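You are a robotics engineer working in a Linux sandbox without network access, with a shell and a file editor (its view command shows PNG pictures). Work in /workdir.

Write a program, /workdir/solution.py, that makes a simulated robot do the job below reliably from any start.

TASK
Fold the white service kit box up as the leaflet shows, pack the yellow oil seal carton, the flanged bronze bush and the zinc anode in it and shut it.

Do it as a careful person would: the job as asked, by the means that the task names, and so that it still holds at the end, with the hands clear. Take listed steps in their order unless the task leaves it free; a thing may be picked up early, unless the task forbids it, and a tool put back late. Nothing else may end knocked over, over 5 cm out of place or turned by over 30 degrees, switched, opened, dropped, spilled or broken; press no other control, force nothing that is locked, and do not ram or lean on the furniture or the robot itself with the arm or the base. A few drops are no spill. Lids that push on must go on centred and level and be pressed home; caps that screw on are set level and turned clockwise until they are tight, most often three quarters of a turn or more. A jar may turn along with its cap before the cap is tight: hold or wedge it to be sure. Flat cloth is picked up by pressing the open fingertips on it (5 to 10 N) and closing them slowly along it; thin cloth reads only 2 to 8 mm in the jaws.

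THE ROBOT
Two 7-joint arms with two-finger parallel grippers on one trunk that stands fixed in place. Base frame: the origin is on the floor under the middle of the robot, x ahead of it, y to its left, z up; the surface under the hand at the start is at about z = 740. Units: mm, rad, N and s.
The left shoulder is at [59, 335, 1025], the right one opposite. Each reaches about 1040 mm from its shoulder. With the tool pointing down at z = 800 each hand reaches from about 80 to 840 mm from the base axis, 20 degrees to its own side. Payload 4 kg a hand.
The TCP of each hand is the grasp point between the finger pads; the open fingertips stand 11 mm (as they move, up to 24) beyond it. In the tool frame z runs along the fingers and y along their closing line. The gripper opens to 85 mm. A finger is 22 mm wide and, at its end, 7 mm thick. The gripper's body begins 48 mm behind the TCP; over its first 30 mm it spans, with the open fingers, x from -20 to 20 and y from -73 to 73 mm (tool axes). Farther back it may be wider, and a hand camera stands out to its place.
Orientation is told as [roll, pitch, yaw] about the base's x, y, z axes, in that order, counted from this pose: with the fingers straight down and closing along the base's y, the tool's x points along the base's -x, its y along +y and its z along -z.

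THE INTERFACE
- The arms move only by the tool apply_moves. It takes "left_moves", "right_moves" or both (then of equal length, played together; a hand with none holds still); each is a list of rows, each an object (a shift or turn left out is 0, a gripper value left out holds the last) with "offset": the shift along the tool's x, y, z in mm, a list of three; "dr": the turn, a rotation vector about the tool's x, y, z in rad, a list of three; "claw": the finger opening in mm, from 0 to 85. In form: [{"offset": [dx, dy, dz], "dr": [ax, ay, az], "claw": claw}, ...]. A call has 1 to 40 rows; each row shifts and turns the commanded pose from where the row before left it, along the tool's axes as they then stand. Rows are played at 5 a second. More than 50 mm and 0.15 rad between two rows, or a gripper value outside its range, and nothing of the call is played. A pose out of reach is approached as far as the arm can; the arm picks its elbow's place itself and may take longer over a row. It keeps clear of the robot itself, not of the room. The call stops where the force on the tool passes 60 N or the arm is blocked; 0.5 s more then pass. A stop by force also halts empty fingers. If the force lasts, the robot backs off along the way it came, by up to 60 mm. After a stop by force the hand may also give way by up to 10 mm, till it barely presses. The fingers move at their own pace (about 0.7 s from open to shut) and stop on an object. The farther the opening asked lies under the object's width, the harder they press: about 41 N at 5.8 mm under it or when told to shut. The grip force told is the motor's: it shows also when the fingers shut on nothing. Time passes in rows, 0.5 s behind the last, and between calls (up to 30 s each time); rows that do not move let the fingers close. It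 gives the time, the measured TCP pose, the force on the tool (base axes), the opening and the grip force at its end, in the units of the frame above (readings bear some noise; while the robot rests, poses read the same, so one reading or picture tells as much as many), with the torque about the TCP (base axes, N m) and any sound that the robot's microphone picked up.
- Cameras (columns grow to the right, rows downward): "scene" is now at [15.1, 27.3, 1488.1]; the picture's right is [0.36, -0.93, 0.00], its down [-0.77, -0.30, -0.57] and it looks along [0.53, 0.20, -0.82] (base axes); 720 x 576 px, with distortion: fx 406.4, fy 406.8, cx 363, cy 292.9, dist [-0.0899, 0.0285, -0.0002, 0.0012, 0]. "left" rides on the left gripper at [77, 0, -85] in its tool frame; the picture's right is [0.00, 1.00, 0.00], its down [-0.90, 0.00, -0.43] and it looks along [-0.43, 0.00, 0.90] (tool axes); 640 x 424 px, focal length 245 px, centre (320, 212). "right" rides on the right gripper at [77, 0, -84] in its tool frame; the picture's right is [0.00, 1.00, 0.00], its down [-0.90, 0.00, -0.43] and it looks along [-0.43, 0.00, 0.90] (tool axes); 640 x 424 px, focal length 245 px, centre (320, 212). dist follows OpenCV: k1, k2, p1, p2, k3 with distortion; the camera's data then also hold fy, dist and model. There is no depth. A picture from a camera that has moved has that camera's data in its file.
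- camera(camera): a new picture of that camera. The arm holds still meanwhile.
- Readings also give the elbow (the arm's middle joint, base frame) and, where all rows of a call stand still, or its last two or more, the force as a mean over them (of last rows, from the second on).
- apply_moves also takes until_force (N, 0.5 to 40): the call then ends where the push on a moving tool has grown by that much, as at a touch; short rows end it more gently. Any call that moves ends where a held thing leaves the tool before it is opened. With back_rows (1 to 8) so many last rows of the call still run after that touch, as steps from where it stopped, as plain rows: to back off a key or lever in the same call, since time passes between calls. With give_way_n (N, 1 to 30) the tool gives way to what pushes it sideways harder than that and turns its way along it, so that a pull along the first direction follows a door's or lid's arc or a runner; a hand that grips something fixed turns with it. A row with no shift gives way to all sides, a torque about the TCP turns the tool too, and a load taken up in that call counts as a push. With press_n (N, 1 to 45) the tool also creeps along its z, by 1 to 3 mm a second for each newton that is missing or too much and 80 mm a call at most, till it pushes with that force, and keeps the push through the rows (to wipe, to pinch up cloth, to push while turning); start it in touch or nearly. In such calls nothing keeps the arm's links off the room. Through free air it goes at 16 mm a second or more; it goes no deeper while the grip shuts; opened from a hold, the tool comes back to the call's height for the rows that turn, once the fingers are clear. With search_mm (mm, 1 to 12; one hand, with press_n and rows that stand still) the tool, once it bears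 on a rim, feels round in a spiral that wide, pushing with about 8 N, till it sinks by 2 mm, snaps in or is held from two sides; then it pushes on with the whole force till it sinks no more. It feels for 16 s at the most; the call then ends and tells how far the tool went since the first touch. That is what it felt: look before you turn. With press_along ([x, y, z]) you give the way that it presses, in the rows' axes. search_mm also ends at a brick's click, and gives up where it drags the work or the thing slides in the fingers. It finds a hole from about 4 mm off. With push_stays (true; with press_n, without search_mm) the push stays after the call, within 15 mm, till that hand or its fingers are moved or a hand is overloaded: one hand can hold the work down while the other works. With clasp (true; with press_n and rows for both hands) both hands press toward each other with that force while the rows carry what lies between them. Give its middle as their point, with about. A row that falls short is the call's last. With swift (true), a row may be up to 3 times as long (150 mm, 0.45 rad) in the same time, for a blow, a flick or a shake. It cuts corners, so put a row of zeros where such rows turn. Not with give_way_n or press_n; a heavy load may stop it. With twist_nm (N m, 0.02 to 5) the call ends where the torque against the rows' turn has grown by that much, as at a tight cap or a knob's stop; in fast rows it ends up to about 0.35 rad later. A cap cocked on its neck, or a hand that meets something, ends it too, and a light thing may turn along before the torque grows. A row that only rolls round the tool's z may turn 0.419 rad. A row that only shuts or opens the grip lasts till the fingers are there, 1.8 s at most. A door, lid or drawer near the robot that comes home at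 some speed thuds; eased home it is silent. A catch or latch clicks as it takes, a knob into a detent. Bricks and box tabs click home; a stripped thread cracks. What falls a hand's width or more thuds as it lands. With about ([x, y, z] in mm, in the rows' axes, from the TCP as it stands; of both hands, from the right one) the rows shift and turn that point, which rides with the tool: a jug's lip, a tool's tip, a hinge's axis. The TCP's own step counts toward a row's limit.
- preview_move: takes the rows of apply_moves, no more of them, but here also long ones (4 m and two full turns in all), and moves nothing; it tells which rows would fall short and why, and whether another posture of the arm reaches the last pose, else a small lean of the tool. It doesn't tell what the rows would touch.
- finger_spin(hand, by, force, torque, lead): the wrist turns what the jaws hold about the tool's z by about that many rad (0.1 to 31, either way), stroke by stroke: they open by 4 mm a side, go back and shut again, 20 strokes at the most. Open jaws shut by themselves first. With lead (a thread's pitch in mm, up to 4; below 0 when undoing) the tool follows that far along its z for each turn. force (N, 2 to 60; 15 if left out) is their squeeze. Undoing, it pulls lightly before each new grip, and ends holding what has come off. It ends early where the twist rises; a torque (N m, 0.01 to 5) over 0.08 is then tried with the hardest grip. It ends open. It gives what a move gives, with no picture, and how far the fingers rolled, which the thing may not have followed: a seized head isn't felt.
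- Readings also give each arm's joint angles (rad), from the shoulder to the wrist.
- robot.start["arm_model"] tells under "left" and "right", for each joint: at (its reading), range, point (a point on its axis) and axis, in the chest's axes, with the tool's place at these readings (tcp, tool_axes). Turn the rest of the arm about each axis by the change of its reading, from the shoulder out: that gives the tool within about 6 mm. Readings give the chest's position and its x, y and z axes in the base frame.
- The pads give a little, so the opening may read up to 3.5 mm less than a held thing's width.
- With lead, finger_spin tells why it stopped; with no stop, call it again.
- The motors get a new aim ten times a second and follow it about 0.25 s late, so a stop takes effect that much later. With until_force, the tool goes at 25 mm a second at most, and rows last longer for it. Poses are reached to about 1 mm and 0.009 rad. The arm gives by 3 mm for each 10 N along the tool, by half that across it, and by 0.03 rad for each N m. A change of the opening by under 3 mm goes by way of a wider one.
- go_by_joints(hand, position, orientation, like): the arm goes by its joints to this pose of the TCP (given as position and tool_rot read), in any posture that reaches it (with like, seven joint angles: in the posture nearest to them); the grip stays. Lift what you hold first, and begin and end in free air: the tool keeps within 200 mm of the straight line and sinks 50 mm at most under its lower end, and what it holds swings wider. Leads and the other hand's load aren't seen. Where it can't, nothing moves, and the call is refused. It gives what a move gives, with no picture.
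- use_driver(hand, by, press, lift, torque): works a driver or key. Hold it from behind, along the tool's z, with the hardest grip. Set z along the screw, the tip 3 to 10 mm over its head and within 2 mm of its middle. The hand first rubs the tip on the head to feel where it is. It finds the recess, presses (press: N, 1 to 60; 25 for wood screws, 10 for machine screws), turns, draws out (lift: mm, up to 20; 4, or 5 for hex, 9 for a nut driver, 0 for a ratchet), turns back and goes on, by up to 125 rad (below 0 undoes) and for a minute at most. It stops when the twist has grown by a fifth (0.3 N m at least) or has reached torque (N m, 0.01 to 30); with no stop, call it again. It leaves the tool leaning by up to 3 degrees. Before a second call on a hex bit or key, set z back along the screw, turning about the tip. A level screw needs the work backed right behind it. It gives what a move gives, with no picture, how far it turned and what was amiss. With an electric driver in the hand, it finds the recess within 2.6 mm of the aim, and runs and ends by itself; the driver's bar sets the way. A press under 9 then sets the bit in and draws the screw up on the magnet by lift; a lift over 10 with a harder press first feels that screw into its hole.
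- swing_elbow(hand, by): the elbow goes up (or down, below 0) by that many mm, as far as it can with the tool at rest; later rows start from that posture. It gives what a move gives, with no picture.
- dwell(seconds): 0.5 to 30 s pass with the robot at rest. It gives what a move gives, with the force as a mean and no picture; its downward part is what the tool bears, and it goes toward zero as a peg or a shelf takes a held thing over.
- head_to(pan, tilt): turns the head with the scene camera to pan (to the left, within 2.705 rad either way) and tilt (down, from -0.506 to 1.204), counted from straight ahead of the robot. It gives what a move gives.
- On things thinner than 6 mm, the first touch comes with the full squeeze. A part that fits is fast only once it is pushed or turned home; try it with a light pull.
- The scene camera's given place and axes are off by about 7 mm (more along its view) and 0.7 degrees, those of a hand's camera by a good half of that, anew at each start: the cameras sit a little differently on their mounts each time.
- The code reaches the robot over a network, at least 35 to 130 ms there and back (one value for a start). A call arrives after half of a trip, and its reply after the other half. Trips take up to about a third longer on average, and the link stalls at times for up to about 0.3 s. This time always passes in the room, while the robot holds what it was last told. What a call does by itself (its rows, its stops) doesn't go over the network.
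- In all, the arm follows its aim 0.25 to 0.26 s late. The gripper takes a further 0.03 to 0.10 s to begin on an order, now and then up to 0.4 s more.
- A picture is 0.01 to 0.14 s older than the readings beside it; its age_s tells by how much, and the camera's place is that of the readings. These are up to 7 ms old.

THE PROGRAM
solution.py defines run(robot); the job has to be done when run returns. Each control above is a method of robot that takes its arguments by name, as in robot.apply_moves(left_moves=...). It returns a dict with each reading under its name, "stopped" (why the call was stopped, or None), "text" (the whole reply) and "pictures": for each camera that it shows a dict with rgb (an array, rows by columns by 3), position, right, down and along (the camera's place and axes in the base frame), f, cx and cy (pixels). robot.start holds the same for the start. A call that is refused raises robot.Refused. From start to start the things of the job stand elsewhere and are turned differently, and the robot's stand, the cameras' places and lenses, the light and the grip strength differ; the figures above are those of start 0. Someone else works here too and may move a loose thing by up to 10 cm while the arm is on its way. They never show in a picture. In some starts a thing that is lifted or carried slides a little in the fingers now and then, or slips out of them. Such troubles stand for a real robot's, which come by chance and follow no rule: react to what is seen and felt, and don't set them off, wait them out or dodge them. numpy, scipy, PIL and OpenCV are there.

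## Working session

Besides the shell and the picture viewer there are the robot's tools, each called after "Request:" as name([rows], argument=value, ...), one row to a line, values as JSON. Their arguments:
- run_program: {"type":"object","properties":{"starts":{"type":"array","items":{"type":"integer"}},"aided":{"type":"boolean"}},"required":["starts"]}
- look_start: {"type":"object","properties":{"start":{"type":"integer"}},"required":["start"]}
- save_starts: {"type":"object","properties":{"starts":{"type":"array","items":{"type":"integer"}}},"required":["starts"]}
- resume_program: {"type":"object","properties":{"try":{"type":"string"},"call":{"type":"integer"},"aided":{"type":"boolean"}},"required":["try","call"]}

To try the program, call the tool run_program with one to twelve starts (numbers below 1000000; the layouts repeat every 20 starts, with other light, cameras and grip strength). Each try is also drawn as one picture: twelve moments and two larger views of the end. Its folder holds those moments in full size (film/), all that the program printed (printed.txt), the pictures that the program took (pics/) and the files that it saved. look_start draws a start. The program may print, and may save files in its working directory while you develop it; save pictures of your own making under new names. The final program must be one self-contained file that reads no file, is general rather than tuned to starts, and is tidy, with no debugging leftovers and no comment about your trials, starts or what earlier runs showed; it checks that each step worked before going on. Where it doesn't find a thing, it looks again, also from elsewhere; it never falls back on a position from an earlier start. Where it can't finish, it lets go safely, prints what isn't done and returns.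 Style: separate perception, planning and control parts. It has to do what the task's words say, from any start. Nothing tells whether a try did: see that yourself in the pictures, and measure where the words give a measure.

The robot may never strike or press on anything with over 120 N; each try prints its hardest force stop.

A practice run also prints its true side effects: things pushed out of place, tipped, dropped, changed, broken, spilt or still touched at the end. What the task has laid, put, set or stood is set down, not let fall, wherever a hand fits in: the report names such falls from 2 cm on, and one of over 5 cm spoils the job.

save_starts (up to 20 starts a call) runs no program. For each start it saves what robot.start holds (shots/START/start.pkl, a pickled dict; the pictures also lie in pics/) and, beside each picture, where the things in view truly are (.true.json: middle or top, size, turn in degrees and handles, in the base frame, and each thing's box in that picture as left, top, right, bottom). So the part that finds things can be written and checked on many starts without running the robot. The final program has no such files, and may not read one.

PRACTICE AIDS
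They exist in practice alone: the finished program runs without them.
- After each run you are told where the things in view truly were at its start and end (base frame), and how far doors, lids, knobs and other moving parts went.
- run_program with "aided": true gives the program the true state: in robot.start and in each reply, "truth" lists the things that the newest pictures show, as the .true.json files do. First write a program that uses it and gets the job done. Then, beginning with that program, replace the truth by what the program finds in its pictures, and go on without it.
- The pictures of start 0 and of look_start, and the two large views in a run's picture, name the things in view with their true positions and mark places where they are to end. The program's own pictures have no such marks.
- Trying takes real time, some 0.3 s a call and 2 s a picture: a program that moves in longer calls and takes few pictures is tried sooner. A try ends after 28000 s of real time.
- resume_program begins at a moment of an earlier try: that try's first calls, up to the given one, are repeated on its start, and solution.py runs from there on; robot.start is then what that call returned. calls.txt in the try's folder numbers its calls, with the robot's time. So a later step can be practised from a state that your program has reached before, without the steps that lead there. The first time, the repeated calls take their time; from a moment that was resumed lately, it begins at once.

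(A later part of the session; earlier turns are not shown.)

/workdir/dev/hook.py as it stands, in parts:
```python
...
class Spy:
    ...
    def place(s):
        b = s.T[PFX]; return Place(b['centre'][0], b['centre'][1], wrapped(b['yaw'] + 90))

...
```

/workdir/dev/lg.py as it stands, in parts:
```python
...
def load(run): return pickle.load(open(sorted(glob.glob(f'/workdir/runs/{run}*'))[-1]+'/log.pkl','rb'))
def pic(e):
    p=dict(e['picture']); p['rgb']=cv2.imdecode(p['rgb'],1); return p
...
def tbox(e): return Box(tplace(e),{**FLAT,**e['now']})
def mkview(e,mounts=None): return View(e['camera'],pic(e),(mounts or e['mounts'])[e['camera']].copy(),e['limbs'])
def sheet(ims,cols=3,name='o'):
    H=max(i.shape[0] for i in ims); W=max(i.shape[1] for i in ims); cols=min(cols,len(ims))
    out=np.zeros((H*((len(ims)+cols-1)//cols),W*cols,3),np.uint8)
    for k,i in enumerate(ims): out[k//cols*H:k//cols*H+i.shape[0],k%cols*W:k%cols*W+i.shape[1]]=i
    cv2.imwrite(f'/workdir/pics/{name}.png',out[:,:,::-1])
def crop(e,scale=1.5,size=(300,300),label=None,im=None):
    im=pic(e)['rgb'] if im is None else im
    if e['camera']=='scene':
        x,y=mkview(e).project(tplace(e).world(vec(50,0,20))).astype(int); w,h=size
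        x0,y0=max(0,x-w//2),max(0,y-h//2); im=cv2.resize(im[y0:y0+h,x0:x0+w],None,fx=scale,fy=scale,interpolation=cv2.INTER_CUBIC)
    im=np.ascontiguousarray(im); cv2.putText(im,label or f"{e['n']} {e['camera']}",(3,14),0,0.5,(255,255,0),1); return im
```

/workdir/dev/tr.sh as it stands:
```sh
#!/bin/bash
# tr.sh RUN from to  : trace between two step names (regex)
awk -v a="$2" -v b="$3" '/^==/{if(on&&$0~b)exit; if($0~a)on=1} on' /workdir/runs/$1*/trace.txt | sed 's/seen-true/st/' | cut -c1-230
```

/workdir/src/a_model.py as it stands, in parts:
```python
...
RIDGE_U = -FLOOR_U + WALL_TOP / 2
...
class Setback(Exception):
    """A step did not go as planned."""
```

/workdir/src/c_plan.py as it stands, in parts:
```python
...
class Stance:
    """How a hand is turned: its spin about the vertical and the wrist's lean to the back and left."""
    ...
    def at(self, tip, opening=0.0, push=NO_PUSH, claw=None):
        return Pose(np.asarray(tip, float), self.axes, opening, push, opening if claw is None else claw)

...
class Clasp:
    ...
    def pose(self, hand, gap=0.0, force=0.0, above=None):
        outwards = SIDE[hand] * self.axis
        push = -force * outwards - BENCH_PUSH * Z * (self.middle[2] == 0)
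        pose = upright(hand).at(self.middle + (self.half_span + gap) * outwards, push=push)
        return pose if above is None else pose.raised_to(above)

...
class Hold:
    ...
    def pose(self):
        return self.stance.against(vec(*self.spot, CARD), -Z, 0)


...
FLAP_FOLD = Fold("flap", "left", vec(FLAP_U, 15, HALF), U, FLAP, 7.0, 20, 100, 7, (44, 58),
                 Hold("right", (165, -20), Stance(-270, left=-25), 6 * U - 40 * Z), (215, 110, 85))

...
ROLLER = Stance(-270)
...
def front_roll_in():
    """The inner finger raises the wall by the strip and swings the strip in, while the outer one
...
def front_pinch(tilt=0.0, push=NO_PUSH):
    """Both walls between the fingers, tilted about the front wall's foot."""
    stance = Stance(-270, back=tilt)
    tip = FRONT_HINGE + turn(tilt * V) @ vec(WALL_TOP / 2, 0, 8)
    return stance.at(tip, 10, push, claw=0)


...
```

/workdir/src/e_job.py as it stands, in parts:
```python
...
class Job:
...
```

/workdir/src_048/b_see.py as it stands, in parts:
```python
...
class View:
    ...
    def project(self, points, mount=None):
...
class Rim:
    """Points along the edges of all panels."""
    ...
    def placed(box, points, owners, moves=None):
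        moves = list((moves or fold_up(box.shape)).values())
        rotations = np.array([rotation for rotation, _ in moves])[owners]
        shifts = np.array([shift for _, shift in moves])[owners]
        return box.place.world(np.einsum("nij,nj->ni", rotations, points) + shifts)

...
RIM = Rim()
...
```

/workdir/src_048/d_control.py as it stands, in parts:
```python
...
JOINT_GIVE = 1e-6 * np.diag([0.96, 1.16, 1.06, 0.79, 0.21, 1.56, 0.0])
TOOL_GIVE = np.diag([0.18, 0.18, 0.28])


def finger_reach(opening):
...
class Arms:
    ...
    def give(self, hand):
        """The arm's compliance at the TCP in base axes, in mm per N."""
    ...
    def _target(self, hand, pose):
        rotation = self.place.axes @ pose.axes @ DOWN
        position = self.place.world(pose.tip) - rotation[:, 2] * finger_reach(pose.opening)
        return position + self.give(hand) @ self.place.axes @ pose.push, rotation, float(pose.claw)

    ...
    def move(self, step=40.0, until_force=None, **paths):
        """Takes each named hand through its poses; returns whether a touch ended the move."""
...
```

Request:
run_program(starts=[13,17,10,19], aided=true)

```text
start 13: the program ran to its end; ended at 776 s after 424 calls; force stops 0; side effects: none; picture: runs/049_start13/film.png
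truly, at the start (base frame, mm): white service kit box middle [506.0, 126.0, 741.0], turned -5.0 degrees; yellow oil seal carton middle [386.0, -221.0, 753.0], turned -160.0 degrees; white service kit box inside top [506.0, 128.0, 743.0], turned -5.0 degrees; flanged bronze bush middle [358.0, -144.0, 755.0], turned -160.0 degrees; zinc anode middle [331.0, -69.0, 753.0], turned -160.0 degrees; white service kit box left side middle [383.0, 136.0, 741.0], turned to 0.0 degrees (shut 90.0, open 0.0); white service kit box left back ear middle [391.0, 221.0, 741.0], turned to 0.0 degrees (shut 90.0, open 0.0); white service kit box back wall middle [513.0, 211.0, 741.0], turned to -0.0 degrees (shut 90.0, open 0.0); white service kit box left front ear middle [376.0, 49.0, 741.0], turned to -0.0 degrees (shut 90.0, open 0.0); orange towel middle [580.0, -341.0, 761.0]; white service kit box left lid wing middle [408.0, 304.0, 741.0], turned to 0.0 degrees (shut 90.0, open 0.0); white service kit box front wall middle [498.0, 40.0, 741.0], turned to -0.0 degrees (shut 90.0, open 0.0); white service kit box lid middle [520.0, 291.0, 741.0], turned to -0.0 degrees (shut 90.0, open 0.0); white service kit box wall top middle [496.0, 16.0, 741.0], turned to -0.0 degrees (shut 90.0, open 0.0); white service kit box inner wall middle [494.0, -9.0, 741.0], turned to 0.0 degrees (shut 90.0, open 0.0); white service kit box right side middle [629.0, 115.0, 741.0], turned to 0.0 degrees (shut 90.0, open 0.0)
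truly, at the end (base frame, mm): white service kit box middle [369.0, 129.0, 741.0], turned -88.0 degrees; white service kit box inside top [371.0, 129.0, 743.0], turned -88.0 degrees; white service kit box right side middle [373.0, 27.0, 763.0], turned to 89.3 degrees (shut 90.0, open 0.0); white service kit box right lid wing middle [377.0, 34.0, 767.0], turned to 96.3 degrees (shut 90.0, open 0.0); blue picking tray middle [359.0, -144.0, 745.0], turned -160.0 degrees; white service kit box right back ear middle [433.0, 54.0, 763.0], turned to 89.4 degrees (shut 90.0, open 0.0); white service kit box left back ear middle [427.0, 209.0, 763.0], turned to 89.4 degrees (shut 90.0, open 0.0); white service kit box left lid wing middle [369.0, 224.0, 767.0], turned to 96.1 degrees (shut 90.0, open 0.0); white service kit box left side middle [365.0, 231.0, 763.0], turned to 89.3 degrees (shut 90.0, open 0.0); white service kit box lid middle [375.0, 129.0, 783.0], turned to 93.1 degrees (shut 90.0, open 0.0); white service kit box back wall middle [434.0, 132.0, 763.0], turned to 88.2 degrees (shut 90.0, open 0.0); white service kit box wall top middle [308.0, 127.0, 785.0], turned to 90.2 degrees (shut 90.0, open 0.0); white service kit box lid flap middle [316.0, 127.0, 765.0], turned to 86.7 degrees (shut 90.0, open 0.0); white service kit box inner wall middle [312.0, 127.0, 763.0], turned to 88.9 degrees (shut 90.0, open 0.0); white service kit box front wall middle [305.0, 126.0, 763.0], turned to 89.3 degrees (shut 90.0, open 0.0); orange towel middle [580.0, -341.0, 761.0]
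truly, parts that move: white service kit box left side turns from 90 (shut) to 0 (open) degrees: 0 at the start, 0 to 151.7 on the way, 89.3 at the end; white service kit box left back ear turns from 90 (shut) to 0 (open) degrees: 0 at the start, -48.4 to 159.5 on the way, 89.4 at the end; white service kit box back wall turns from 90 (shut) to 0 (open) degrees: -0 at the start, -0.4 to 90.6 on the way, 88.2 at the end; white service kit box left front ear turns from 90 (shut) to 0 (open) degrees: -0 at the start, -48.4 to 159.5 on the way, 89.5 at the end; white service kit box left lid wing turns from 90 (shut) to 0 (open) degrees: 0 at the start, 0 to 163.4 on the way, 96.1 at the end; white service kit box front wall turns from 90 (shut) to 0 (open) degrees: -0 at the start, -0 to 90.6 on the way, 89.3 at the end; white service kit box lid turns from 90 (shut) to 0 (open) degrees: -0 at the start, -0.1 to 93.1 on the way, 93.1 at the end; white service kit box wall top turns from 90 (shut) to 0 (open) degrees: -0 at the start, -0 to 98.6 on the way, 90.2 at the end
Try 1 to roll the front wall over and lock it: the inner wall does not swing home.
Try 1 to pack the zinc anode: the zinc anode is not between the fingers.
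The box is folded, packed and shut.
424 calls BW=88 lid=93 flap=87

start 17: the program ran to its end; ended at 636 s after 358 calls; force stops 0; side effects: none; picture: runs/049_start17/film.png
truly, at the start (base frame, mm): white service kit box middle [361.0, 183.0, 741.0], turned -93.0 degrees; yellow oil seal carton middle [299.0, -78.0, 753.0], turned 64.0 degrees; white service kit box inside top [362.0, 183.0, 743.0], turned -93.0 degrees; flanged bronze bush middle [373.0, -114.0, 755.0], turned 64.0 degrees; zinc anode middle [445.0, -149.0, 753.0], turned 64.0 degrees; orange towel middle [580.0, -341.0, 761.0]; blue picking tray middle [373.0, -114.0, 745.0], turned 64.0 degrees; white service kit box lid middle [527.0, 174.0, 741.0], turned to -0.0 degrees (shut 90.0, open 0.0); white service kit box back wall middle [446.0, 179.0, 741.0], turned to -0.0 degrees (shut 90.0, open 0.0); white service kit box left lid wing middle [536.0, 287.0, 741.0], turned to 0.0 degrees (shut 90.0, open 0.0); white service kit box left back ear middle [452.0, 301.0, 741.0], turned to 0.0 degrees (shut 90.0, open 0.0); white service kit box lid flap middle [603.0, 170.0, 741.0], turned to 0.0 degrees (shut 90.0, open 0.0); white service kit box right lid wing middle [523.0, 61.0, 741.0], turned to 0.0 degrees (shut 90.0, open 0.0); leaflet middle [771.0, 206.0, 873.0], turned -97.0 degrees; white service kit box right back ear middle [439.0, 56.0, 741.0], turned to 0.0 degrees (shut 90.0, open 0.0); white service kit box left side middle [367.0, 306.0, 741.0], turned to 0.0 degrees (shut 90.0, open 0.0)
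truly, at the end (base frame, mm): white service kit box middle [331.0, 129.0, 741.0], turned -83.0 degrees; white service kit box inside top [332.0, 130.0, 743.0], turned -83.0 degrees; blue picking tray middle [373.0, -114.0, 745.0], turned 64.0 degrees; white service kit box right lid wing middle [347.0, 36.0, 767.0], turned to 97.8 degrees (shut 90.0, open 0.0); white service kit box right side middle [343.0, 29.0, 763.0], turned to 91.6 degrees (shut 90.0, open 0.0); white service kit box right back ear middle [400.0, 61.0, 762.0], turned to 89.4 degrees (shut 90.0, open 0.0); white service kit box left lid wing middle [324.0, 224.0, 767.0], turned to 97.6 degrees (shut 90.0, open 0.0); white service kit box left back ear middle [382.0, 213.0, 762.0], turned to 89.4 degrees (shut 90.0, open 0.0); white service kit box left side middle [318.0, 230.0, 763.0], turned to 91.6 degrees (shut 90.0, open 0.0); white service kit box lid middle [338.0, 130.0, 783.0], turned to 94.4 degrees (shut 90.0, open 0.0); white service kit box back wall middle [395.0, 137.0, 763.0], turned to 87.2 degrees (shut 90.0, open 0.0); white service kit box wall top middle [270.0, 122.0, 785.0], turned to 90.0 degrees (shut 90.0, open 0.0); white service kit box lid flap middle [278.0, 123.0, 764.0], turned to 85.1 degrees (shut 90.0, open 0.0); white service kit box inner wall middle [274.0, 123.0, 763.0], turned to 89.1 degrees (shut 90.0, open 0.0); white service kit box front wall middle [267.0, 122.0, 763.0], turned to 89.3 degrees (shut 90.0, open 0.0); orange towel middle [580.0, -341.0, 761.0]
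truly, parts that move: white service kit box lid turns from 90 (shut) to 0 (open) degrees: -0 at the start, -0.1 to 94.4 on the way, 94.4 at the end; white service kit box back wall turns from 90 (shut) to 0 (open) degrees: -0 at the start, -0.2 to 90.6 on the way, 87.2 at the end; white service kit box left lid wing turns from 90 (shut) to 0 (open) degrees: 0 at the start, 0 to 166.3 on the way, 97.6 at the end; white service kit box left back ear turns from 90 (shut) to 0 (open) degrees: 0 at the start, -68.2 to 161.2 on the way, 89.4 at the end; white service kit box lid flap turns from 90 (shut) to 0 (open) degrees: 0 at the start, 0 to 108 on the way, 85.1 at the end; white service kit box right lid wing turns from 90 (shut) to 0 (open) degrees: 0 at the start, 0 to 166.9 on the way, 97.8 at the end; white service kit box right back ear turns from 90 (shut) to 0 (open) degrees: 0 at the start, -34.2 to 158.2 on the way, 89.4 at the end; white service kit box left side turns from 90 (shut) to 0 (open) degrees: 0 at the start, 0 to 157.5 on the way, 91.6 at the end
The box is folded, packed and shut.
358 calls lid=94 BW=87 flap=85

start 10: the program ran to its end; ended at 558 s after 297 calls; force stops 0; side effects: none; picture: runs/049_start10/film.png
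truly, at the start (base frame, mm): white service kit box middle [437.0, 299.0, 741.0], turned -111.0 degrees; yellow oil seal carton middle [698.0, -22.0, 753.0], turned -97.0 degrees; white service kit box inside top [439.0, 298.0, 743.0], turned -111.0 degrees; flanged bronze bush middle [617.0, -12.0, 755.0], turned -97.0 degrees; zinc anode middle [537.0, -2.0, 753.0], turned -97.0 degrees; blue picking tray middle [617.0, -12.0, 745.0], turned -97.0 degrees; white service kit box left side middle [482.0, 414.0, 741.0], turned to 0.0 degrees (shut 90.0, open 0.0); white service kit box right back ear middle [473.0, 154.0, 741.0], turned to 0.0 degrees (shut 90.0, open 0.0); white service kit box right lid wing middle [555.0, 133.0, 741.0], turned to 0.0 degrees (shut 90.0, open 0.0); white service kit box left back ear middle [561.0, 383.0, 741.0], turned to 0.0 degrees (shut 90.0, open 0.0); white service kit box left front ear middle [399.0, 445.0, 741.0], turned to -0.0 degrees (shut 90.0, open 0.0); white service kit box right side middle [393.0, 184.0, 741.0], turned to 0.0 degrees (shut 90.0, open 0.0); white service kit box left lid wing middle [636.0, 344.0, 741.0], turned to 0.0 degrees (shut 90.0, open 0.0); white service kit box back wall middle [518.0, 268.0, 741.0], turned to -0.0 degrees (shut 90.0, open 0.0); white service kit box front wall middle [357.0, 330.0, 741.0], turned to -0.0 degrees (shut 90.0, open 0.0); orange towel middle [680.0, -241.0, 761.0]
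truly, at the end (base frame, mm): white service kit box middle [392.0, 221.0, 742.0], turned -85.0 degrees; yellow oil seal carton middle [698.0, -22.0, 753.0], turned -97.0 degrees; white service kit box inside top [394.0, 221.0, 743.0], turned -85.0 degrees; flanged bronze bush middle [617.0, -12.0, 755.0], turned -97.0 degrees; zinc anode middle [537.0, -2.0, 753.0], turned -97.0 degrees; white service kit box left side middle [383.0, 321.0, 763.0], turned to 91.7 degrees (shut 90.0, open 0.0); white service kit box left back ear middle [446.0, 302.0, 762.0], turned to 89.1 degrees (shut 90.0, open 0.0); white service kit box left lid wing middle [552.0, 330.0, 757.0], turned to 98.1 degrees (shut 90.0, open 0.0); white service kit box wall top middle [331.0, 215.0, 785.0], turned to 89.7 degrees (shut 90.0, open 0.0); white service kit box inner wall middle [335.0, 216.0, 763.0], turned to 89.4 degrees (shut 90.0, open 0.0); white service kit box back wall middle [477.0, 228.0, 742.0], turned to -0.1 degrees (shut 90.0, open 0.0); white service kit box front wall middle [328.0, 215.0, 763.0], turned to 89.3 degrees (shut 90.0, open 0.0); white service kit box lid middle [558.0, 235.0, 741.0], turned to 0.1 degrees (shut 90.0, open 0.0); white service kit box right side middle [401.0, 120.0, 763.0], turned to 91.7 degrees (shut 90.0, open 0.0); white service kit box right back ear middle [460.0, 150.0, 762.0], turned to 89.0 degrees (shut 90.0, open 0.0); blue picking tray middle [617.0, -12.0, 745.0], turned -97.0 degrees
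truly, parts that move: white service kit box left side turns from 90 (shut) to 0 (open) degrees: 0 at the start, 0 to 151.1 on the way, 91.7 at the end; white service kit box right back ear turns from 90 (shut) to 0 (open) degrees: 0 at the start, -51.2 to 158.7 on the way, 89 at the end; white service kit box right lid wing turns from 90 (shut) to 0 (open) degrees: 0 at the start, 0 to 165.8 on the way, 97.7 at the end; white service kit box left back ear turns from 90 (shut) to 0 (open) degrees: 0 at the start, -46.3 to 158.9 on the way, 89.1 at the end; white service kit box left front ear turns from 90 (shut) to 0 (open) degrees: -0 at the start, -46.3 to 157 on the way, 89.5 at the end; white service kit box right side turns from 90 (shut) to 0 (open) degrees: 0 at the start, 0 to 152.5 on the way, 91.7 at the end; white service kit box left lid wing turns from 90 (shut) to 0 (open) degrees: 0 at the start, 0 to 166.2 on the way, 98.1 at the end; white service kit box back wall turns from 90 (shut) to 0 (open) degrees: -0 at the start, -0.2 to 0.7 on the way, -0.1 at the end
Try 1 to fold in the flap: an arm was stopped: stopped in row 1 (right hand): the arm was blocked; the commanded pose is now the measured one.
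Try 2 to fold in the flap: an arm was stopped: stopped in row 1 (right hand): the arm was blocked; the commanded pose is now the measured one.
Try 3 to fold in the flap: an arm was stopped: stopped in row 1 (right hand): the arm was blocked; the commanded pose is now the measured one.
Try 4 to fold in the flap: an arm was stopped: stopped in row 1 (right hand): the arm was blocked; the commanded pose is now the measured one.
Not done: fold in the flap; raise the lid; pack the oil seal carton; pack the bronze bush; pack the zinc anode; check the contents; shut the box.
297 calls BW=-0 lid=0 flap=0

start 19: the program ran to its end; ended at 708 s after 386 calls; force stops 0; side effects: none; picture: runs/049_start19/film.png
truly, at the start (base frame, mm): white service kit box middle [412.0, 190.0, 741.0], turned -97.0 degrees; yellow oil seal carton middle [319.0, -200.0, 753.0], turned 147.0 degrees; white service kit box inside top [413.0, 190.0, 743.0], turned -97.0 degrees; flanged bronze bush middle [364.0, -131.0, 755.0], turned 147.0 degrees; zinc anode middle [407.0, -64.0, 753.0], turned 147.0 degrees; white service kit box back wall middle [497.0, 179.0, 741.0], turned to -0.0 degrees (shut 90.0, open 0.0); white service kit box left back ear middle [511.0, 302.0, 741.0], turned to 0.0 degrees (shut 90.0, open 0.0); white service kit box lid middle [577.0, 170.0, 741.0], turned to -0.0 degrees (shut 90.0, open 0.0); white service kit box left side middle [426.0, 312.0, 741.0], turned to 0.0 degrees (shut 90.0, open 0.0); white service kit box left lid wing middle [593.0, 282.0, 741.0], turned to 0.0 degrees (shut 90.0, open 0.0); white service kit box right back ear middle [481.0, 58.0, 741.0], turned to 0.0 degrees (shut 90.0, open 0.0); white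 service kit box lid flap middle [652.0, 161.0, 741.0], turned to 0.0 degrees (shut 90.0, open 0.0); white service kit box front wall middle [326.0, 200.0, 741.0], turned to -0.0 degrees (shut 90.0, open 0.0); white service kit box right lid wing middle [566.0, 57.0, 741.0], turned to 0.0 degrees (shut 90.0, open 0.0); orange towel middle [580.0, -241.0, 761.0]; white service kit box right side middle [397.0, 68.0, 741.0], turned to 0.0 degrees (shut 90.0, open 0.0)
truly, at the end (base frame, mm): white service kit box middle [365.0, 147.0, 741.0], turned -89.0 degrees; white service kit box inside top [367.0, 147.0, 743.0], turned -89.0 degrees; white service kit box right lid wing middle [372.0, 52.0, 767.0], turned to 96.8 degrees (shut 90.0, open 0.0); white service kit box right side middle [368.0, 46.0, 763.0], turned to 91.6 degrees (shut 90.0, open 0.0); blue picking tray middle [364.0, -131.0, 745.0], turned 147.0 degrees; white service kit box right back ear middle [428.0, 72.0, 762.0], turned to 89.4 degrees (shut 90.0, open 0.0); white service kit box left lid wing middle [368.0, 242.0, 767.0], turned to 97.1 degrees (shut 90.0, open 0.0); white service kit box left back ear middle [425.0, 225.0, 762.0], turned to 89.4 degrees (shut 90.0, open 0.0); white service kit box left side middle [363.0, 248.0, 763.0], turned to 91.6 degrees (shut 90.0, open 0.0); white service kit box lid middle [372.0, 147.0, 783.0], turned to 94.3 degrees (shut 90.0, open 0.0); white service kit box back wall middle [431.0, 148.0, 763.0], turned to 87.2 degrees (shut 90.0, open 0.0); white service kit box wall top middle [304.0, 146.0, 784.0], turned to 90.7 degrees (shut 90.0, open 0.0); white service kit box lid flap middle [313.0, 146.0, 764.0], turned to 85.2 degrees (shut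 90.0, open 0.0); white service kit box inner wall middle [308.0, 146.0, 763.0], turned to 88.3 degrees (shut 90.0, open 0.0); white service kit box front wall middle [301.0, 146.0, 763.0], turned to 89.3 degrees (shut 90.0, open 0.0); orange towel middle [580.0, -241.0, 761.0]
truly, parts that move: white service kit box back wall turns from 90 (shut) to 0 (open) degrees: -0 at the start, -0.2 to 90.6 on the way, 87.2 at the end; white service kit box left back ear turns from 90 (shut) to 0 (open) degrees: 0 at the start, -60.6 to 156.4 on the way, 89.4 at the end; white service kit box lid turns from 90 (shut) to 0 (open) degrees: -0 at the start, -0.1 to 94.3 on the way, 94.3 at the end; white service kit box left side turns from 90 (shut) to 0 (open) degrees: 0 at the start, 0 to 155.2 on the way, 91.6 at the end; white service kit box left lid wing turns from 90 (shut) to 0 (open) degrees: 0 at the start, 0 to 165.6 on the way, 97.1 at the end; white service kit box right back ear turns from 90 (shut) to 0 (open) degrees: 0 at the start, -38.4 to 158 on the way, 89.4 at the end; white service kit box lid flap turns from 90 (shut) to 0 (open) degrees: 0 at the start, 0 to 103.4 on the way, 85.2 at the end; white service kit box front wall turns from 90 (shut) to 0 (open) degrees: -0 at the start, -0 to 90.6 on the way, 89.3 at the end
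Try 1 to roll the front wall over and lock it: the inner wall does not swing home.
The box is folded, packed and shut.
386 calls BW=87 lid=94 flap=85
```

```bash
cd /workdir; dev/tr.sh 049_start10 "right wing" "zzz" | head -56 | cut -c1-200; python3 - <<'E'
exec(open('/workdir/dev/lg.py').read())
L=load('049_start10')
for e in L:
    if e.get('stopped'): print(e['n'],e['where'],e['right_position'],e['right_joint angles'],e['right_elbow'],e['left_position'],e['left_elbow'],e['left_joint angles'])
E
```

```text
== fold in the right wing
186 349s travel:1422 |l [173 43 71] e[1 -2 -1] P[-1 0 0] w0 |r [175 -145 72] e[-2 2 0] P[0 0 1] w0 
   st 473 [-0.4  1.3 -0.5]   
190 352s bear_down:1434 |l [172 47 12] e[0 2 1] P[0 0 0] w0 
191 354s bear_down:1436 |l [173 46 2] e[8 0 18] P[-1 0 -31] w0 
192 354s bear_down:1436 |l [173 46 2] e[9 3 20] P[-1 -5 -35] w0 
   st 428 [-0.6  1.  -0.6]   
196 357s lift_edge:1531 |r [178 -147 11] e[1 0 -1] P[-1 0 0] w0 
197 360s wedge:1526 |r [177 -136 0] e[3 -11 1] P[-2 12 -3] w0 
198 364s lift_edge:1535 |r [174 -102 33] e[-1 -2 2] P[1 0 -1] w0 
199 366s lift_edge:1536 |r [177 -151 72] e[0 -1 0] P[0 0 0] w0 
   st 437 [-0.7  0.9 -0.5]  RW=2/0 
203 370s lift_edge:1531 |r [178 -145 14] e[2 1 2] P[0 0 1] w0 
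204 373s wedge:1526 |r [178 -136 0] e[5 -11 0] P[-1 12 -4] w0 
205 377s lift_edge:1535 |r [178 -105 35] e[3 -3 3] P[0 4 -6] w0 RW=84
206 379s lift_edge:1536 |r [177 -152 71] e[0 -2 -1] P[0 0 0] w0 RW=40
   st 416 [-0.8  0.9 -0.5]  RW=40/40 
210 383s fold:1550 |r [177 -148 11] e[0 0 -1] P[0 1 0] w0 
211 388s fold:1551 |r [177 -79 8] e[2 2 4] P[0 0 -3] w0 RW=164
212 394s fold:1552 |l [174 46 2] e[9 2 20] P[-1 -5 -34] w0 |r [177 -79 8] e[2 2 3] P[-1 -1 -3] w0 
213 396s fold:1553 |r [176 -151 73] e[-1 -1 1] P[0 0 0] w0 RW=98
   st 471 [-0.9  1.1 -0.4]  RW=95/98 
== fold in the left wing
217 400s let_go:1444 |l [174 45 16] e[0 0 -1] P[-1 -1 0] w0 
218 401s let_go:1444 |l [175 46 71] e[1 0 -1] P[0 0 0] w0 
219 403s travel:1422 |l [176 149 72] e[-1 1 0] P[0 -1 0] w0 |r [173 -45 73] e[1 0 1] P[0 1 0] w0 
   st 486 [-1.4  1.7 -0.4]   
223 406s bear_down:1434 |r [171 -46 10] e[-1 -1 -2] P[0 1 0] w0 
224 408s bear_down:1436 |r [172 -46 2] e[8 5 30] P[2 3 -33] w0 
225 409s bear_down:1436 |r [172 -46 2] e[11 5 33] P[-2 3 -35] w0 
   st 435 [-1.5  1.8 -0.4]   
229 411s lift_edge:1531 |l [176 146 12] e[-1 0 0] P[0 1 0] w0 
230 414s wedge:1526 |l [176 136 0] e[0 11 2] P[0 -15 -4] w0 
231 418s lift_edge:1535 |l [175 104 32] e[-1 1 0] P[-2 -3 1] w0 LW=88
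232 421s lift_edge:1536 |l [177 149 72] e[-1 -1 0] P[0 0 0] w0 LW=43
   st 431 [-1.4  1.5 -0.4]  LW=43/43 
236 425s fold:1550 |l [177 147 13] e[0 0 0] P[1 1 -1] w0 
237 430s fold:1551 |l [177 79 7] e[2 -1 2] P[0 0 -4] w0 LW=166
238 436s fold:1552 |l [177 79 7] e[2 -1 2] P[0 -1 -4] w0 |r [172 -45 2] e[10 5 33] P[-2 3 -34] w0 
239 438s fold:1553 |l [178 150 74] e[1 0 2] P[0 1 0] w0 LW=98
   st 456 [-1.5  1.5 -0.5]  LW=98/98 
== fold in the flap
243 444s let_go:1444 |r [174 -44 17] e[2 1 0] P[0 0 0] w0 
244 445s let_go:1444 |r [172 -46 73] e[0 0 1] P[0 1 0] w0 
245 449s travel:1422 |l [282 15 70] e[0 0 -2] P[1 0 0] w0 |r [165 -19 70] e[0 1 -2] P[1 0 -1] w0 
   st 474 [-0.4  2.1 -0.4]   
249 451s bear_down:1434 |r [166 -20 16] e[1 0 1] P[0 0 -1] w0 
250 453s bear_down:1436 |r [164 -20 7] e[7 7 34] P[2 2 -36] w0 
251 455s bear_down:1436 |r [165 -20 8] e[5 10 38] P[0 1 -2] w0 stopped in row 1 (right hand): the arm was blocked; the commanded pose is now the measured one 
!! Try 1 to fold in the flap: an arm was stopped: stopped in row 1 (right hand): the arm was blocked; the commanded pose is now the measured one.
252 459s withdraw:1465 |l [281 14 218] e[0 0 -2] P[1 0 0] w0 |r [165 -20 220] e[1 0 0] P[0 0 -1] w0 
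253 462s withdraw:1467 |l [12 258 286] e[-269 244 68] P[0 -1 0] w0 |r [165 -21 220] e[0 -1 0] P[0 0 0] w0 
254 468s withdraw:1467 |l [13 257 286] e[1 0 0] P[-1 -1 0] w0 |r [-50 -530 287] e[-215 -499 70] P[0 0 -1] w0 
255 472s withdraw:1468 |l [44 154 202] e[0 -1 2] P[0 0 0] w85 |r [5 -322 201] e[-1 2 1] P[0 -1 0] w85 
   st 610 [-0.7  1.5 -0.4]  flap=71/0 BADANGLE
== fold in the flap
154 ['lock_front:1638', 'roll_front:1617'] [367.4, 207.6, 779.8] [1.182, 0.979, 0.243, 1.182, -0.202, 0.977, -2.436] [196.5, -10.6, 1255.8] [447.0, 274.3, 768.6] [347.1, 368.4, 1331.2] [-0.113, 0.763, -0.115, 1.833, -0.208, 0.785, 0.098]
251 ['pin:1431', 'bear_down:1436'] [554.5, 203.9, 769.2] [0.614, 1.1, -0.126, 1.056, -0.387, 0.747, -1.887] [368.1, -114.3, 1213.8] [667.8, 258.1, 834.1] [387.5, 288.2, 1283.6] [0.143, 0.904, 0.056, 1.133, -0.047, 1.105, -0.164]
265 ['pin:1431', 'bear_down:1436'] [556.4, 205.3, 769.3] [0.557, 1.121, -0.264, 1.037, -0.215, 0.737, -1.984] [383.8, -133.4, 1205.4] [667.0, 260.2, 835.5] [392.6, 321.0, 1286.6] [0.038, 0.909, -0.161, 1.131, 0.14, 1.108, -0.278]
279 ['pin:1431', 'bear_down:1436'] [557.9, 204.4, 769.2] [0.55, 1.119, -0.278, 1.044, -0.195, 0.723, -1.997] [386.7, -137.0, 1209.4] [668.3, 259.5, 835.4] [392.3, 324.3, 1283.0] [0.033, 0.916, -0.176, 1.121, 0.159, 1.117, -0.295]
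293 ['pin:1431', 'bear_down:1436'] [559.4, 204.5, 769.2] [0.55, 1.119, -0.269, 1.047, -0.211, 0.717, -1.981] [385.6, -136.0, 1210.1] [671.2, 261.6, 835.9] [393.3, 329.3, 1278.8] [0.026, 0.923, -0.182, 1.105, 0.157, 1.127, -0.29]
```

```bash
cd /workdir; for r in 049_start13 049_start19 049_start17 049_start10; do echo $r; grep "roll_front\|curl_front\|^!!" runs/$r/trace.txt | cut -c1-200| grep -v "fold in the flap"; done; dev/tr.sh 049_start13 "zinc" "check" | cut -c1-200
```

```text
049_start13
158 279s curl_front:1601 |r [-129 -18 7] e[-1 2 -1] P[0 0 0] w70 
159 285s curl_front:1602 |r [-101 -22 24] e[1 0 5] P[0 0 -6] w4 FW=29 WT=76 IW=9
160 290s curl_front:1603 |l [29 35 5] e[7 0 15] P[-3 -1 -33] w0 |r [-101 -22 24] e[1 0 4] P[0 -1 -5] w4 
161 292s curl_front:1604 |r [-83 -27 98] e[0 -1 1] P[0 0 0] w40 WT=43 IW=2
165 299s roll_front:1613 |r [-160 -21 37] e[1 -1 2] P[0 0 0] w46 
166 306s roll_front:1614 |r [-46 -21 27] e[1 0 7] P[0 1 -11] w43 FW=91 WT=99 IW=19 RFE=90
167 310s roll_front:1617 |r [-55 -19 13] e[5 1 4] P[-5 -1 -6] w21 FW=88 IW=61
168 312s roll_front:1623 |r [-56 -19 14] e[5 1 5] P[-3 0 -8] w21 WT=95 IW=64
169 316s roll_front:1623 |r [-56 -19 16] e[4 1 6] P[-4 1 -9] w20 WT=92 IW=68
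170 319s roll_front:1623 |r [-57 -19 16] e[4 1 7] P[-2 1 -11] w19 WT=90 IW=71
171 322s roll_front:1623 |r [-57 -19 16] e[3 1 7] P[-1 1 -11] w18 WT=87 IW=75
!! Try 1 to roll the front wall over and lock it: the inner wall does not swing home.
189 355s curl_front:1601 |r [-75 -20 39] e[-2 0 1] P[1 -1 0] w68 
190 360s curl_front:1602 |r [-95 -22 32] e[-1 -1 15] P[-1 0 1] w6 stopped in row 19 (right hand): the held thing left the tool; the commanded pose is now the measured one FW=47 WT=45 IW=10 box(397,196
191 362s curl_front:1602 |l [27 35 4] e[8 0 15] P[-6 0 -34] w0 |r [-104 -20 23] e[-3 1 4] P[4 2 -6] w6 FW=28 WT=70 IW=18
192 366s curl_front:1603 |l [27 35 4] e[8 0 15] P[-5 1 -34] w0 |r [-104 -20 23] e[-3 1 4] P[2 2 -5] w6 
193 369s curl_front:1604 |r [-85 -26 96] e[-2 1 -1] P[-1 -1 1] w40 FW=41 WT=54 IW=15
197 376s roll_front:1613 |r [-160 -21 36] e[1 -1 1] P[0 -1 -1] w46 
198 383s roll_front:1614 |r [-48 -21 19] e[0 0 0] P[-1 1 -1] w38 FW=86 WT=86 IW=45
199 386s roll_front:1617 |r [-57 -20 9] e[3 1 0] P[-6 0 -1] w20 FW=88 IW=78 box(395,196,-2)
200 390s roll_front:1623 |r [-61 -19 11] e[0 1 2] P[0 4 -3] w12 WT=70 IW=104
201 392s roll_front:1624 |r [-61 -18 6] e[2 7 14] P[-1 -1 -20] w11 IW=108
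202 394s roll_front:1626 |r [-61 -19 9] e[0 1 0] P[0 0 1] w30 WT=78 IW=101
203 396s roll_front:1627 |r [-60 -129 72] e[0 1 0] P[-1 -1 0] w0 
!! Try 1 to pack the zinc anode: the zinc anode is not between the fingers.
!! The box is folded, packed and shut.
049_start19
145 256s curl_front:1601 |r [-128 -20 9] e[0 0 -1] P[0 0 0] w70 box(407,199,4)
146 262s curl_front:1602 |r [-103 -20 25] e[-1 2 5] P[2 -2 -6] w5 FW=29 WT=72 IW=12
147 266s curl_front:1603 |l [29 35 5] e[7 -1 16] P[-2 -1 -32] w0 |r [-103 -20 24] e[-1 1 5] P[1 -2 -5] w5 
148 269s curl_front:1604 |r [-83 -27 98] e[0 0 1] P[0 0 0] w41 WT=40 IW=1
152 275s roll_front:1613 |r [-160 -20 35] e[1 0 0] P[1 0 0] w46 
153 282s roll_front:1614 |r [-45 -21 28] e[2 0 8] P[2 2 -13] w44 FW=91 RS=90 WT=99 RFE=91 IW=15
154 285s roll_front:1617 |r [-51 -21 20] e[9 -1 9] P[-6 3 -13] w34 IW=56
!! Try 1 to roll the front wall over and lock it: the inner wall does not swing home.
172 318s curl_front:1601 |r [-78 -21 38] e[-2 -1 0] P[0 0 0] w62 
173 323s curl_front:1602 |r [-88 -20 37] e[4 2 20] P[0 0 1] w6 stopped in row 17 (right hand): the held thing left the tool; the commanded pose is now the measured one WT=41 IW=4 box(411,201,4) tilt1
174 325s curl_front:1602 |l [29 36 5] e[7 0 15] P[-2 -2 -35] w0 |r [-102 -20 22] e[0 1 3] P[1 1 -4] w6 FW=26 WT=73 IW=15
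175 329s curl_front:1603 |l [29 36 5] e[7 0 15] P[-2 -2 -34] w0 |r [-102 -20 22] e[0 1 3] P[0 0 -3] w6 
176 332s curl_front:1604 |r [-83 -26 98] e[0 0 1] P[0 0 1] w40 FW=40 WT=56 IW=10
180 339s roll_front:1613 |r [-162 -20 36] e[-1 0 0] P[0 -1 0] w46 
181 346s roll_front:1614 |r [-46 -21 20] e[2 0 0] P[-3 0 -2] w39 FW=87 RS=90 WT=97 IW=30
182 349s roll_front:1617 |r [-54 -20 11] e[6 0 1] P[-6 0 -1] w20 WT=88 IW=74
183 352s roll_front:1623 |r [-60 -20 12] e[1 -1 3] P[0 1 -7] w9 FW=90 WT=72 IW=109
184 355s roll_front:1624 |r [-59 -20 10] e[5 5 19] P[0 2 -28] w9 heard: click, click WT=81 IW=99
185 357s roll_front:1626 |r [-61 -20 9] e[0 0 0] P[0 1 0] w30 
186 359s roll_front:1627 |r [-60 -129 71] e[0 1 -1] P[1 0 0] w0 
!! The box is folded, packed and shut.
049_start17
146 256s curl_front:1601 |r [-129 -20 10] e[0 0 3] P[0 0 1] w70 
147 262s curl_front:1602 |r [-101 -19 22] e[0 3 2] P[0 2 -6] w4 FW=26 WT=80 IW=8
148 267s curl_front:1603 |l [28 34 5] e[6 -2 14] P[-1 -1 -33] w0 |r [-101 -19 22] e[0 3 2] P[0 1 -5] w4 
149 269s curl_front:1604 |r [-83 -27 96] e[0 0 -1] P[0 -1 0] w40 WT=45 IW=2
153 277s roll_front:1613 |r [-161 -23 36] e[0 -3 0] P[1 0 0] w46 
154 283s roll_front:1614 |r [-46 -18 26] e[1 4 6] P[3 0 -10] w43 RS=91 FW=87 WT=93 RFE=91 IW=31
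155 287s roll_front:1617 |r [-59 -18 10] e[2 2 1] P[2 2 -6] w11 RS=88 FW=90 WT=70 IW=107
156 289s roll_front:1624 |r [-60 -18 9] e[4 8 16] P[1 0 -26] w9 heard: click, click WT=80 IW=100
157 291s roll_front:1626 |r [-61 -18 9] e[-1 2 0] P[0 1 0] w30 
158 293s roll_front:1627 |r [-62 -128 73] e[-2 1 1] P[0 0 0] w0 
!! The box is folded, packed and shut.
049_start10
145 269s curl_front:1601 |r [-130 -19 7] e[-1 1 0] P[0 0 1] w71 
146 275s curl_front:1602 |r [-102 -19 24] e[-1 2 5] P[0 -2 -4] w6 FW=28 WT=70 IW=12
147 280s curl_front:1603 |l [27 34 5] e[6 -1 16] P[-3 0 -31] w0 |r [-103 -20 24] e[-1 2 4] P[1 -2 -3] w6 
148 282s curl_front:1604 |r [-83 -26 97] e[0 0 0] P[-1 1 1] w40 WT=40 IW=1
152 289s roll_front:1613 |r [-162 -20 34] e[-1 0 -1] P[1 1 -1] w46 
153 296s roll_front:1614 |r [-46 -20 28] e[2 1 8] P[0 0 -10] w43 FW=91 WT=98 IW=16
154 297s roll_front:1617 |r [-50 -22 16] e[9 -2 6] P[-1 0 3] w29 stopped in row 6 (right hand): the held thing left the tool; the commanded pose is now the measured one IW=48 tilt1
155 300s roll_front:1617 |l [27 34 5] e[7 -1 16] P[-3 0 -32] w0 |r [-56 -18 11] e[4 2 2] P[-5 1 -4] w19 FW=88 WT=86 IW=76 box(417,232,4)
156 303s roll_front:1623 |r [-61 -18 12] e[-1 2 3] P[-1 2 -3] w9 WT=72 IW=108
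157 306s roll_front:1624 |r [-61 -18 10] e[3 7 20] P[1 1 -27] w9 heard: click, click WT=81 IW=100
158 308s roll_front:1626 |r [-61 -20 9] e[0 0 0] P[1 0 0] w30 
159 309s roll_front:1627 |r [-61 -131 72] e[-1 -1 0] P[0 0 0] w0 
== pack the zinc anode
358 655s hover_over:1683 |r [-45 -196 88] e[1 0 1] P[0 1 0] w50 
   part zinc anode right {'on_card': np.False_} 0.75 [-0.5 -0.5  0. ]
360 657s pack:1702 |r [-44 -200 35] e[0 -2 -2] P[0 0 0] w50 
361 658s pack:1703 |r [-45 -198 14] e[-1 0 1] P[0 0 0] w50 
362 660s pack:1705 |r [-43 -198 11] e[0 0 1] P[0 0 -3] w30 
363 662s pack:1708 |r [-28 -127 73] e[-16 -75 1] P[0 -1 -1] w0 stopped in row 8 (right hand): the held thing left the tool; the commanded pose is now the measured one anode@[356 -124 753]
364 663s pack:1708 |l [81 200 190] e[0 -1 1] P[0 -1 0] w85 |r [-11 -53 71] e[1 -1 0] P[0 0 0] w0 
   st 436 [-0.8  1.8 -0.2]   
!! Try 1 to pack the zinc anode: the zinc anode is not between the fingers.
368 669s set_down:1450 |r [-11 -54 3] e[0 0 0] P[0 1 0] w0 
369 671s set_down:1454 |r [-12 -54 85] e[-1 0 1] P[0 0 0] w10 
370 673s withdraw:1465 |l [82 198 220] e[1 -2 0] P[1 0 0] w85 |r [-13 -54 221] e[-1 0 1] P[0 -1 -1] w26 
371 680s withdraw:1467 |l [14 350 300] e[-68 151 79] P[0 0 0] w85 |r [-13 -54 221] e[-1 0 0] P[0 -1 0] w26 
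372 682s withdraw:1467 |l [14 350 299] e[0 0 0] P[1 0 0] w85 |r [2 -439 288] e[14 -386 67] P[0 -1 1] w26 
373 685s withdraw:1468 |l [52 251 200] e[0 1 0] P[0 0 0] w85 |r [47 -232 197] e[2 -1 -3] P[0 0 0] w85 
   st 673 [-0.6  1.5 -0.2]   
== pack the zinc anode
377 691s hover_over:1683 |r [-45 -199 90] e[-1 0 2] P[1 0 0] w50 
   part zinc anode right {'on_card': np.False_} 0.76 [-0.5  0.5 -2. ]
379 695s hover_over:1683 |r [-20 -253 87] e[-1 -1 0] P[1 0 0] w50 
   part zinc anode right {'on_card': np.False_} 0.79 [ 0.  2. -2.]
381 696s pack:1702 |r [-19 -251 37] e[0 1 0] P[-1 0 0] w50 
382 698s pack:1703 |r [-18 -252 12] e[0 -1 0] P[1 0 -1] w50 
383 699s pack:1705 |r [-17 -252 10] e[1 -1 0] P[0 -1 0] w30 
384 701s pack:1708 |r [-11 -50 70] e[1 2 -2] P[0 0 4] w30 anode@[361 78 813]
   st 433 [-0.9  1.6  0.1]   
388 704s pack:1711 |r [-12 -50 32] e[0 2 -2] P[0 0 2] w30 anode@[360 78 775]
389 706s set_down:1450 |r [-12 -51 9] e[0 -2 6] P[0 0 2] w30 stopped in row 8 (right hand): the force on the tool changed by as much as was asked; the commanded pose now l anode@[360 77 752]
390 708s set_down:1454 |r [-13 -52 87] e[-2 -1 1] P[0 1 0] w40 
391 709s look_inside:1720 |r [0 -19 128] e[0 1 -2] P[0 -1 0] w85 
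   part zinc anode right {'on_card': True} 0.74 [-0.9  2.1 -1. ]
```

```bash
cd /workdir; python3 - <<'E'
p='/workdir/src/d_control.py'; s=open(p).read()
def rep(a,b):
    global s
    assert s.count(a)==1,(s.count(a),a); s=s.replace(a,b)
rep('''        return position + self.give(hand) @ self.place.axes @ pose.push, rotation, float(pose.claw)''',
'''        give = self.give(hand) @ self.place.axes @ pose.push
        return position + give / max(1.0, np.linalg.norm(give) / MOST_GIVE), rotation, float(pose.claw)''')
rep('''TOOL_GIVE = np.diag([0.18, 0.18, 0.28])
''','''TOOL_GIVE = np.diag([0.18, 0.18, 0.28])
MOST_GIVE = 34.0
''')
open(p,'w').write(s)
p='/workdir/src/c_plan.py'; s=open(p).read()
rep("Stance(-270, left=-25), 6 * U - 40 * Z)","Stance(-270, left=-25), 8 * U - 38 * Z)")
open(p,'w').write(s)
E
cat > dev/x4.py <<'E'
TRIES = 1
def roll_front(self):
    arms = self.arms
    rise, swing = front_roll_in()
    arms.move(7, right=swing)
    low = ROLLER.at((-66 + 16.5, -20, 5), 33, -10 * Z)
    arms.move(7, right=[low] * 5)
    pinch = ROLLER.at((RIDGE_U, -20, 6), 10, claw=0)
    arms.move(7, right=[ROLLER.at((-66 + w / 2, -20, 6), w) for w in (33, 28, 23, 18)] + [pinch] * 5)
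    arms.move(4, right=[front_pinch(push=-25 * Z)] * 3)
    raise Setback("end")
Job.roll_front = roll_front
Job.curl_front = lambda self: None
Job.withdraw = lambda self: None
E
python3 dev/mkres.py 049_start19 153 FRONT_ROLL_HOLD; cat dev/res.py dev/x4.py > /tmp/x.py; dev/build.sh True 5 6 /tmp/x.py; sed -n 152,155p runs/049_start19/calls.txt | cut -c1-100
python3 - <<'E'
exec(open('/workdir/dev/lg.py').read())
L=load('049_start10'); ims=[]
for e in L:
    if e['n'] in (256,257,258):
        v=mkview(e); im=pic(e)['rgb'].copy(); b=tbox(e)
        for x,y in v.project(Rim.placed(b,RIM.points,RIM.owners)).astype(int): cv2.circle(im,(int(x),int(y)),0,(255,0,0),-1)
        ims.append(crop(e,im=im))
sheet(ims)
E
```

```text
153 apply_moves ['lock_front:1638', 'roll_front:1614']
1963 solution.py
152 275.4 s apply_moves
153 281.8 s apply_moves
154 285.2 s apply_moves
155 288.6 s apply_moves
```

Request:
resume_program(try="049_start19", call=153, aided=true)

```text
start 19: the program ran to its end; ended at 296 s after 4 calls; force stops 0; side effects: kit box is still touched; kit box front is still touched; kit box inner is still touched; picture: runs/050_start19/film.png
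truly, at the start (base frame, mm): white service kit box middle [412.0, 190.0, 741.0], turned -97.0 degrees; yellow oil seal carton middle [319.0, -200.0, 753.0], turned 147.0 degrees; white service kit box inside top [413.0, 190.0, 743.0], turned -97.0 degrees; flanged bronze bush middle [364.0, -131.0, 755.0], turned 147.0 degrees; zinc anode middle [407.0, -64.0, 753.0], turned 147.0 degrees; white service kit box back wall middle [497.0, 179.0, 741.0], turned to -0.0 degrees (shut 90.0, open 0.0); white service kit box left back ear middle [511.0, 302.0, 741.0], turned to 0.0 degrees (shut 90.0, open 0.0); white service kit box lid middle [577.0, 170.0, 741.0], turned to -0.0 degrees (shut 90.0, open 0.0); white service kit box left side middle [426.0, 312.0, 741.0], turned to 0.0 degrees (shut 90.0, open 0.0); white service kit box left lid wing middle [593.0, 282.0, 741.0], turned to 0.0 degrees (shut 90.0, open 0.0); white service kit box right back ear middle [481.0, 58.0, 741.0], turned to 0.0 degrees (shut 90.0, open 0.0); white service kit box lid flap middle [652.0, 161.0, 741.0], turned to 0.0 degrees (shut 90.0, open 0.0); white service kit box front wall middle [326.0, 200.0, 741.0], turned to -0.0 degrees (shut 90.0, open 0.0); white service kit box right lid wing middle [566.0, 57.0, 741.0], turned to 0.0 degrees (shut 90.0, open 0.0); orange towel middle [580.0, -241.0, 761.0]; white service kit box right side middle [397.0, 68.0, 741.0], turned to 0.0 degrees (shut 90.0, open 0.0)
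truly, at the end (base frame, mm): white service kit box middle [406.0, 199.0, 741.0], turned -86.0 degrees; yellow oil seal carton middle [319.0, -200.0, 753.0], turned 147.0 degrees; white service kit box inside top [408.0, 199.0, 743.0], turned -86.0 degrees; flanged bronze bush middle [364.0, -131.0, 755.0], turned 147.0 degrees; zinc anode middle [407.0, -64.0, 753.0], turned 147.0 degrees; white service kit box inner wall middle [349.0, 195.0, 765.0], turned to 106.8 degrees (shut 90.0, open 0.0); white service kit box front wall middle [342.0, 195.0, 763.0], turned to 89.8 degrees (shut 90.0, open 0.0); white service kit box wall top middle [346.0, 195.0, 786.0], turned to 73.5 degrees (shut 90.0, open 0.0); white service kit box left back ear middle [463.0, 280.0, 763.0], turned to 87.7 degrees (shut 90.0, open 0.0); white service kit box right front ear middle [350.0, 121.0, 763.0], turned to 89.6 degrees (shut 90.0, open 0.0); white service kit box left side middle [400.0, 300.0, 763.0], turned to 90.1 degrees (shut 90.0, open 0.0); white service kit box back wall middle [492.0, 205.0, 742.0], turned to 0.5 degrees (shut 90.0, open 0.0); white service kit box left front ear middle [341.0, 269.0, 763.0], turned to 89.6 degrees (shut 90.0, open 0.0); white service kit box right side middle [413.0, 98.0, 763.0], turned to 89.8 degrees (shut 90.0, open 0.0); white service kit box right back ear middle [473.0, 126.0, 763.0], turned to 88.2 degrees (shut 90.0, open 0.0); white service kit box lid middle [572.0, 210.0, 742.0], turned to -0.1 degrees (shut 90.0, open 0.0)
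truly, parts that move: white service kit box back wall turns from 90 (shut) to 0 (open) degrees: -0 at the start, -0 to 0.5 on the way, 0.5 at the end; white service kit box left back ear turns from 90 (shut) to 0 (open) degrees: 0 at the start, -58.1 to 156.3 on the way, 87.7 at the end; white service kit box lid turns from 90 (shut) to 0 (open) degrees: -0 at the start, -0.1 to -0 on the way, -0.1 at the end; white service kit box left side turns from 90 (shut) to 0 (open) degrees: 0 at the start, 0 to 154.5 on the way, 90.1 at the end; white service kit box left lid wing turns from 90 (shut) to 0 (open) degrees: 0 at the start, 0 to 0 on the way, 0 at the end; white service kit box right back ear turns from 90 (shut) to 0 (open) degrees: 0 at the start, -43.5 to 156.8 on the way, 88.2 at the end; white service kit box lid flap turns from 90 (shut) to 0 (open) degrees: 0 at the start, 0 to 0 on the way, 0 at the end; white service kit box front wall turns from 90 (shut) to 0 (open) degrees: -0 at the start, -0 to 90.6 on the way, 89.8 at the end
Try 1 to roll the front wall over and lock it: end.
Not done: roll the front wall over and lock it.
4 calls BW=0 lid=-0 flap=0
```

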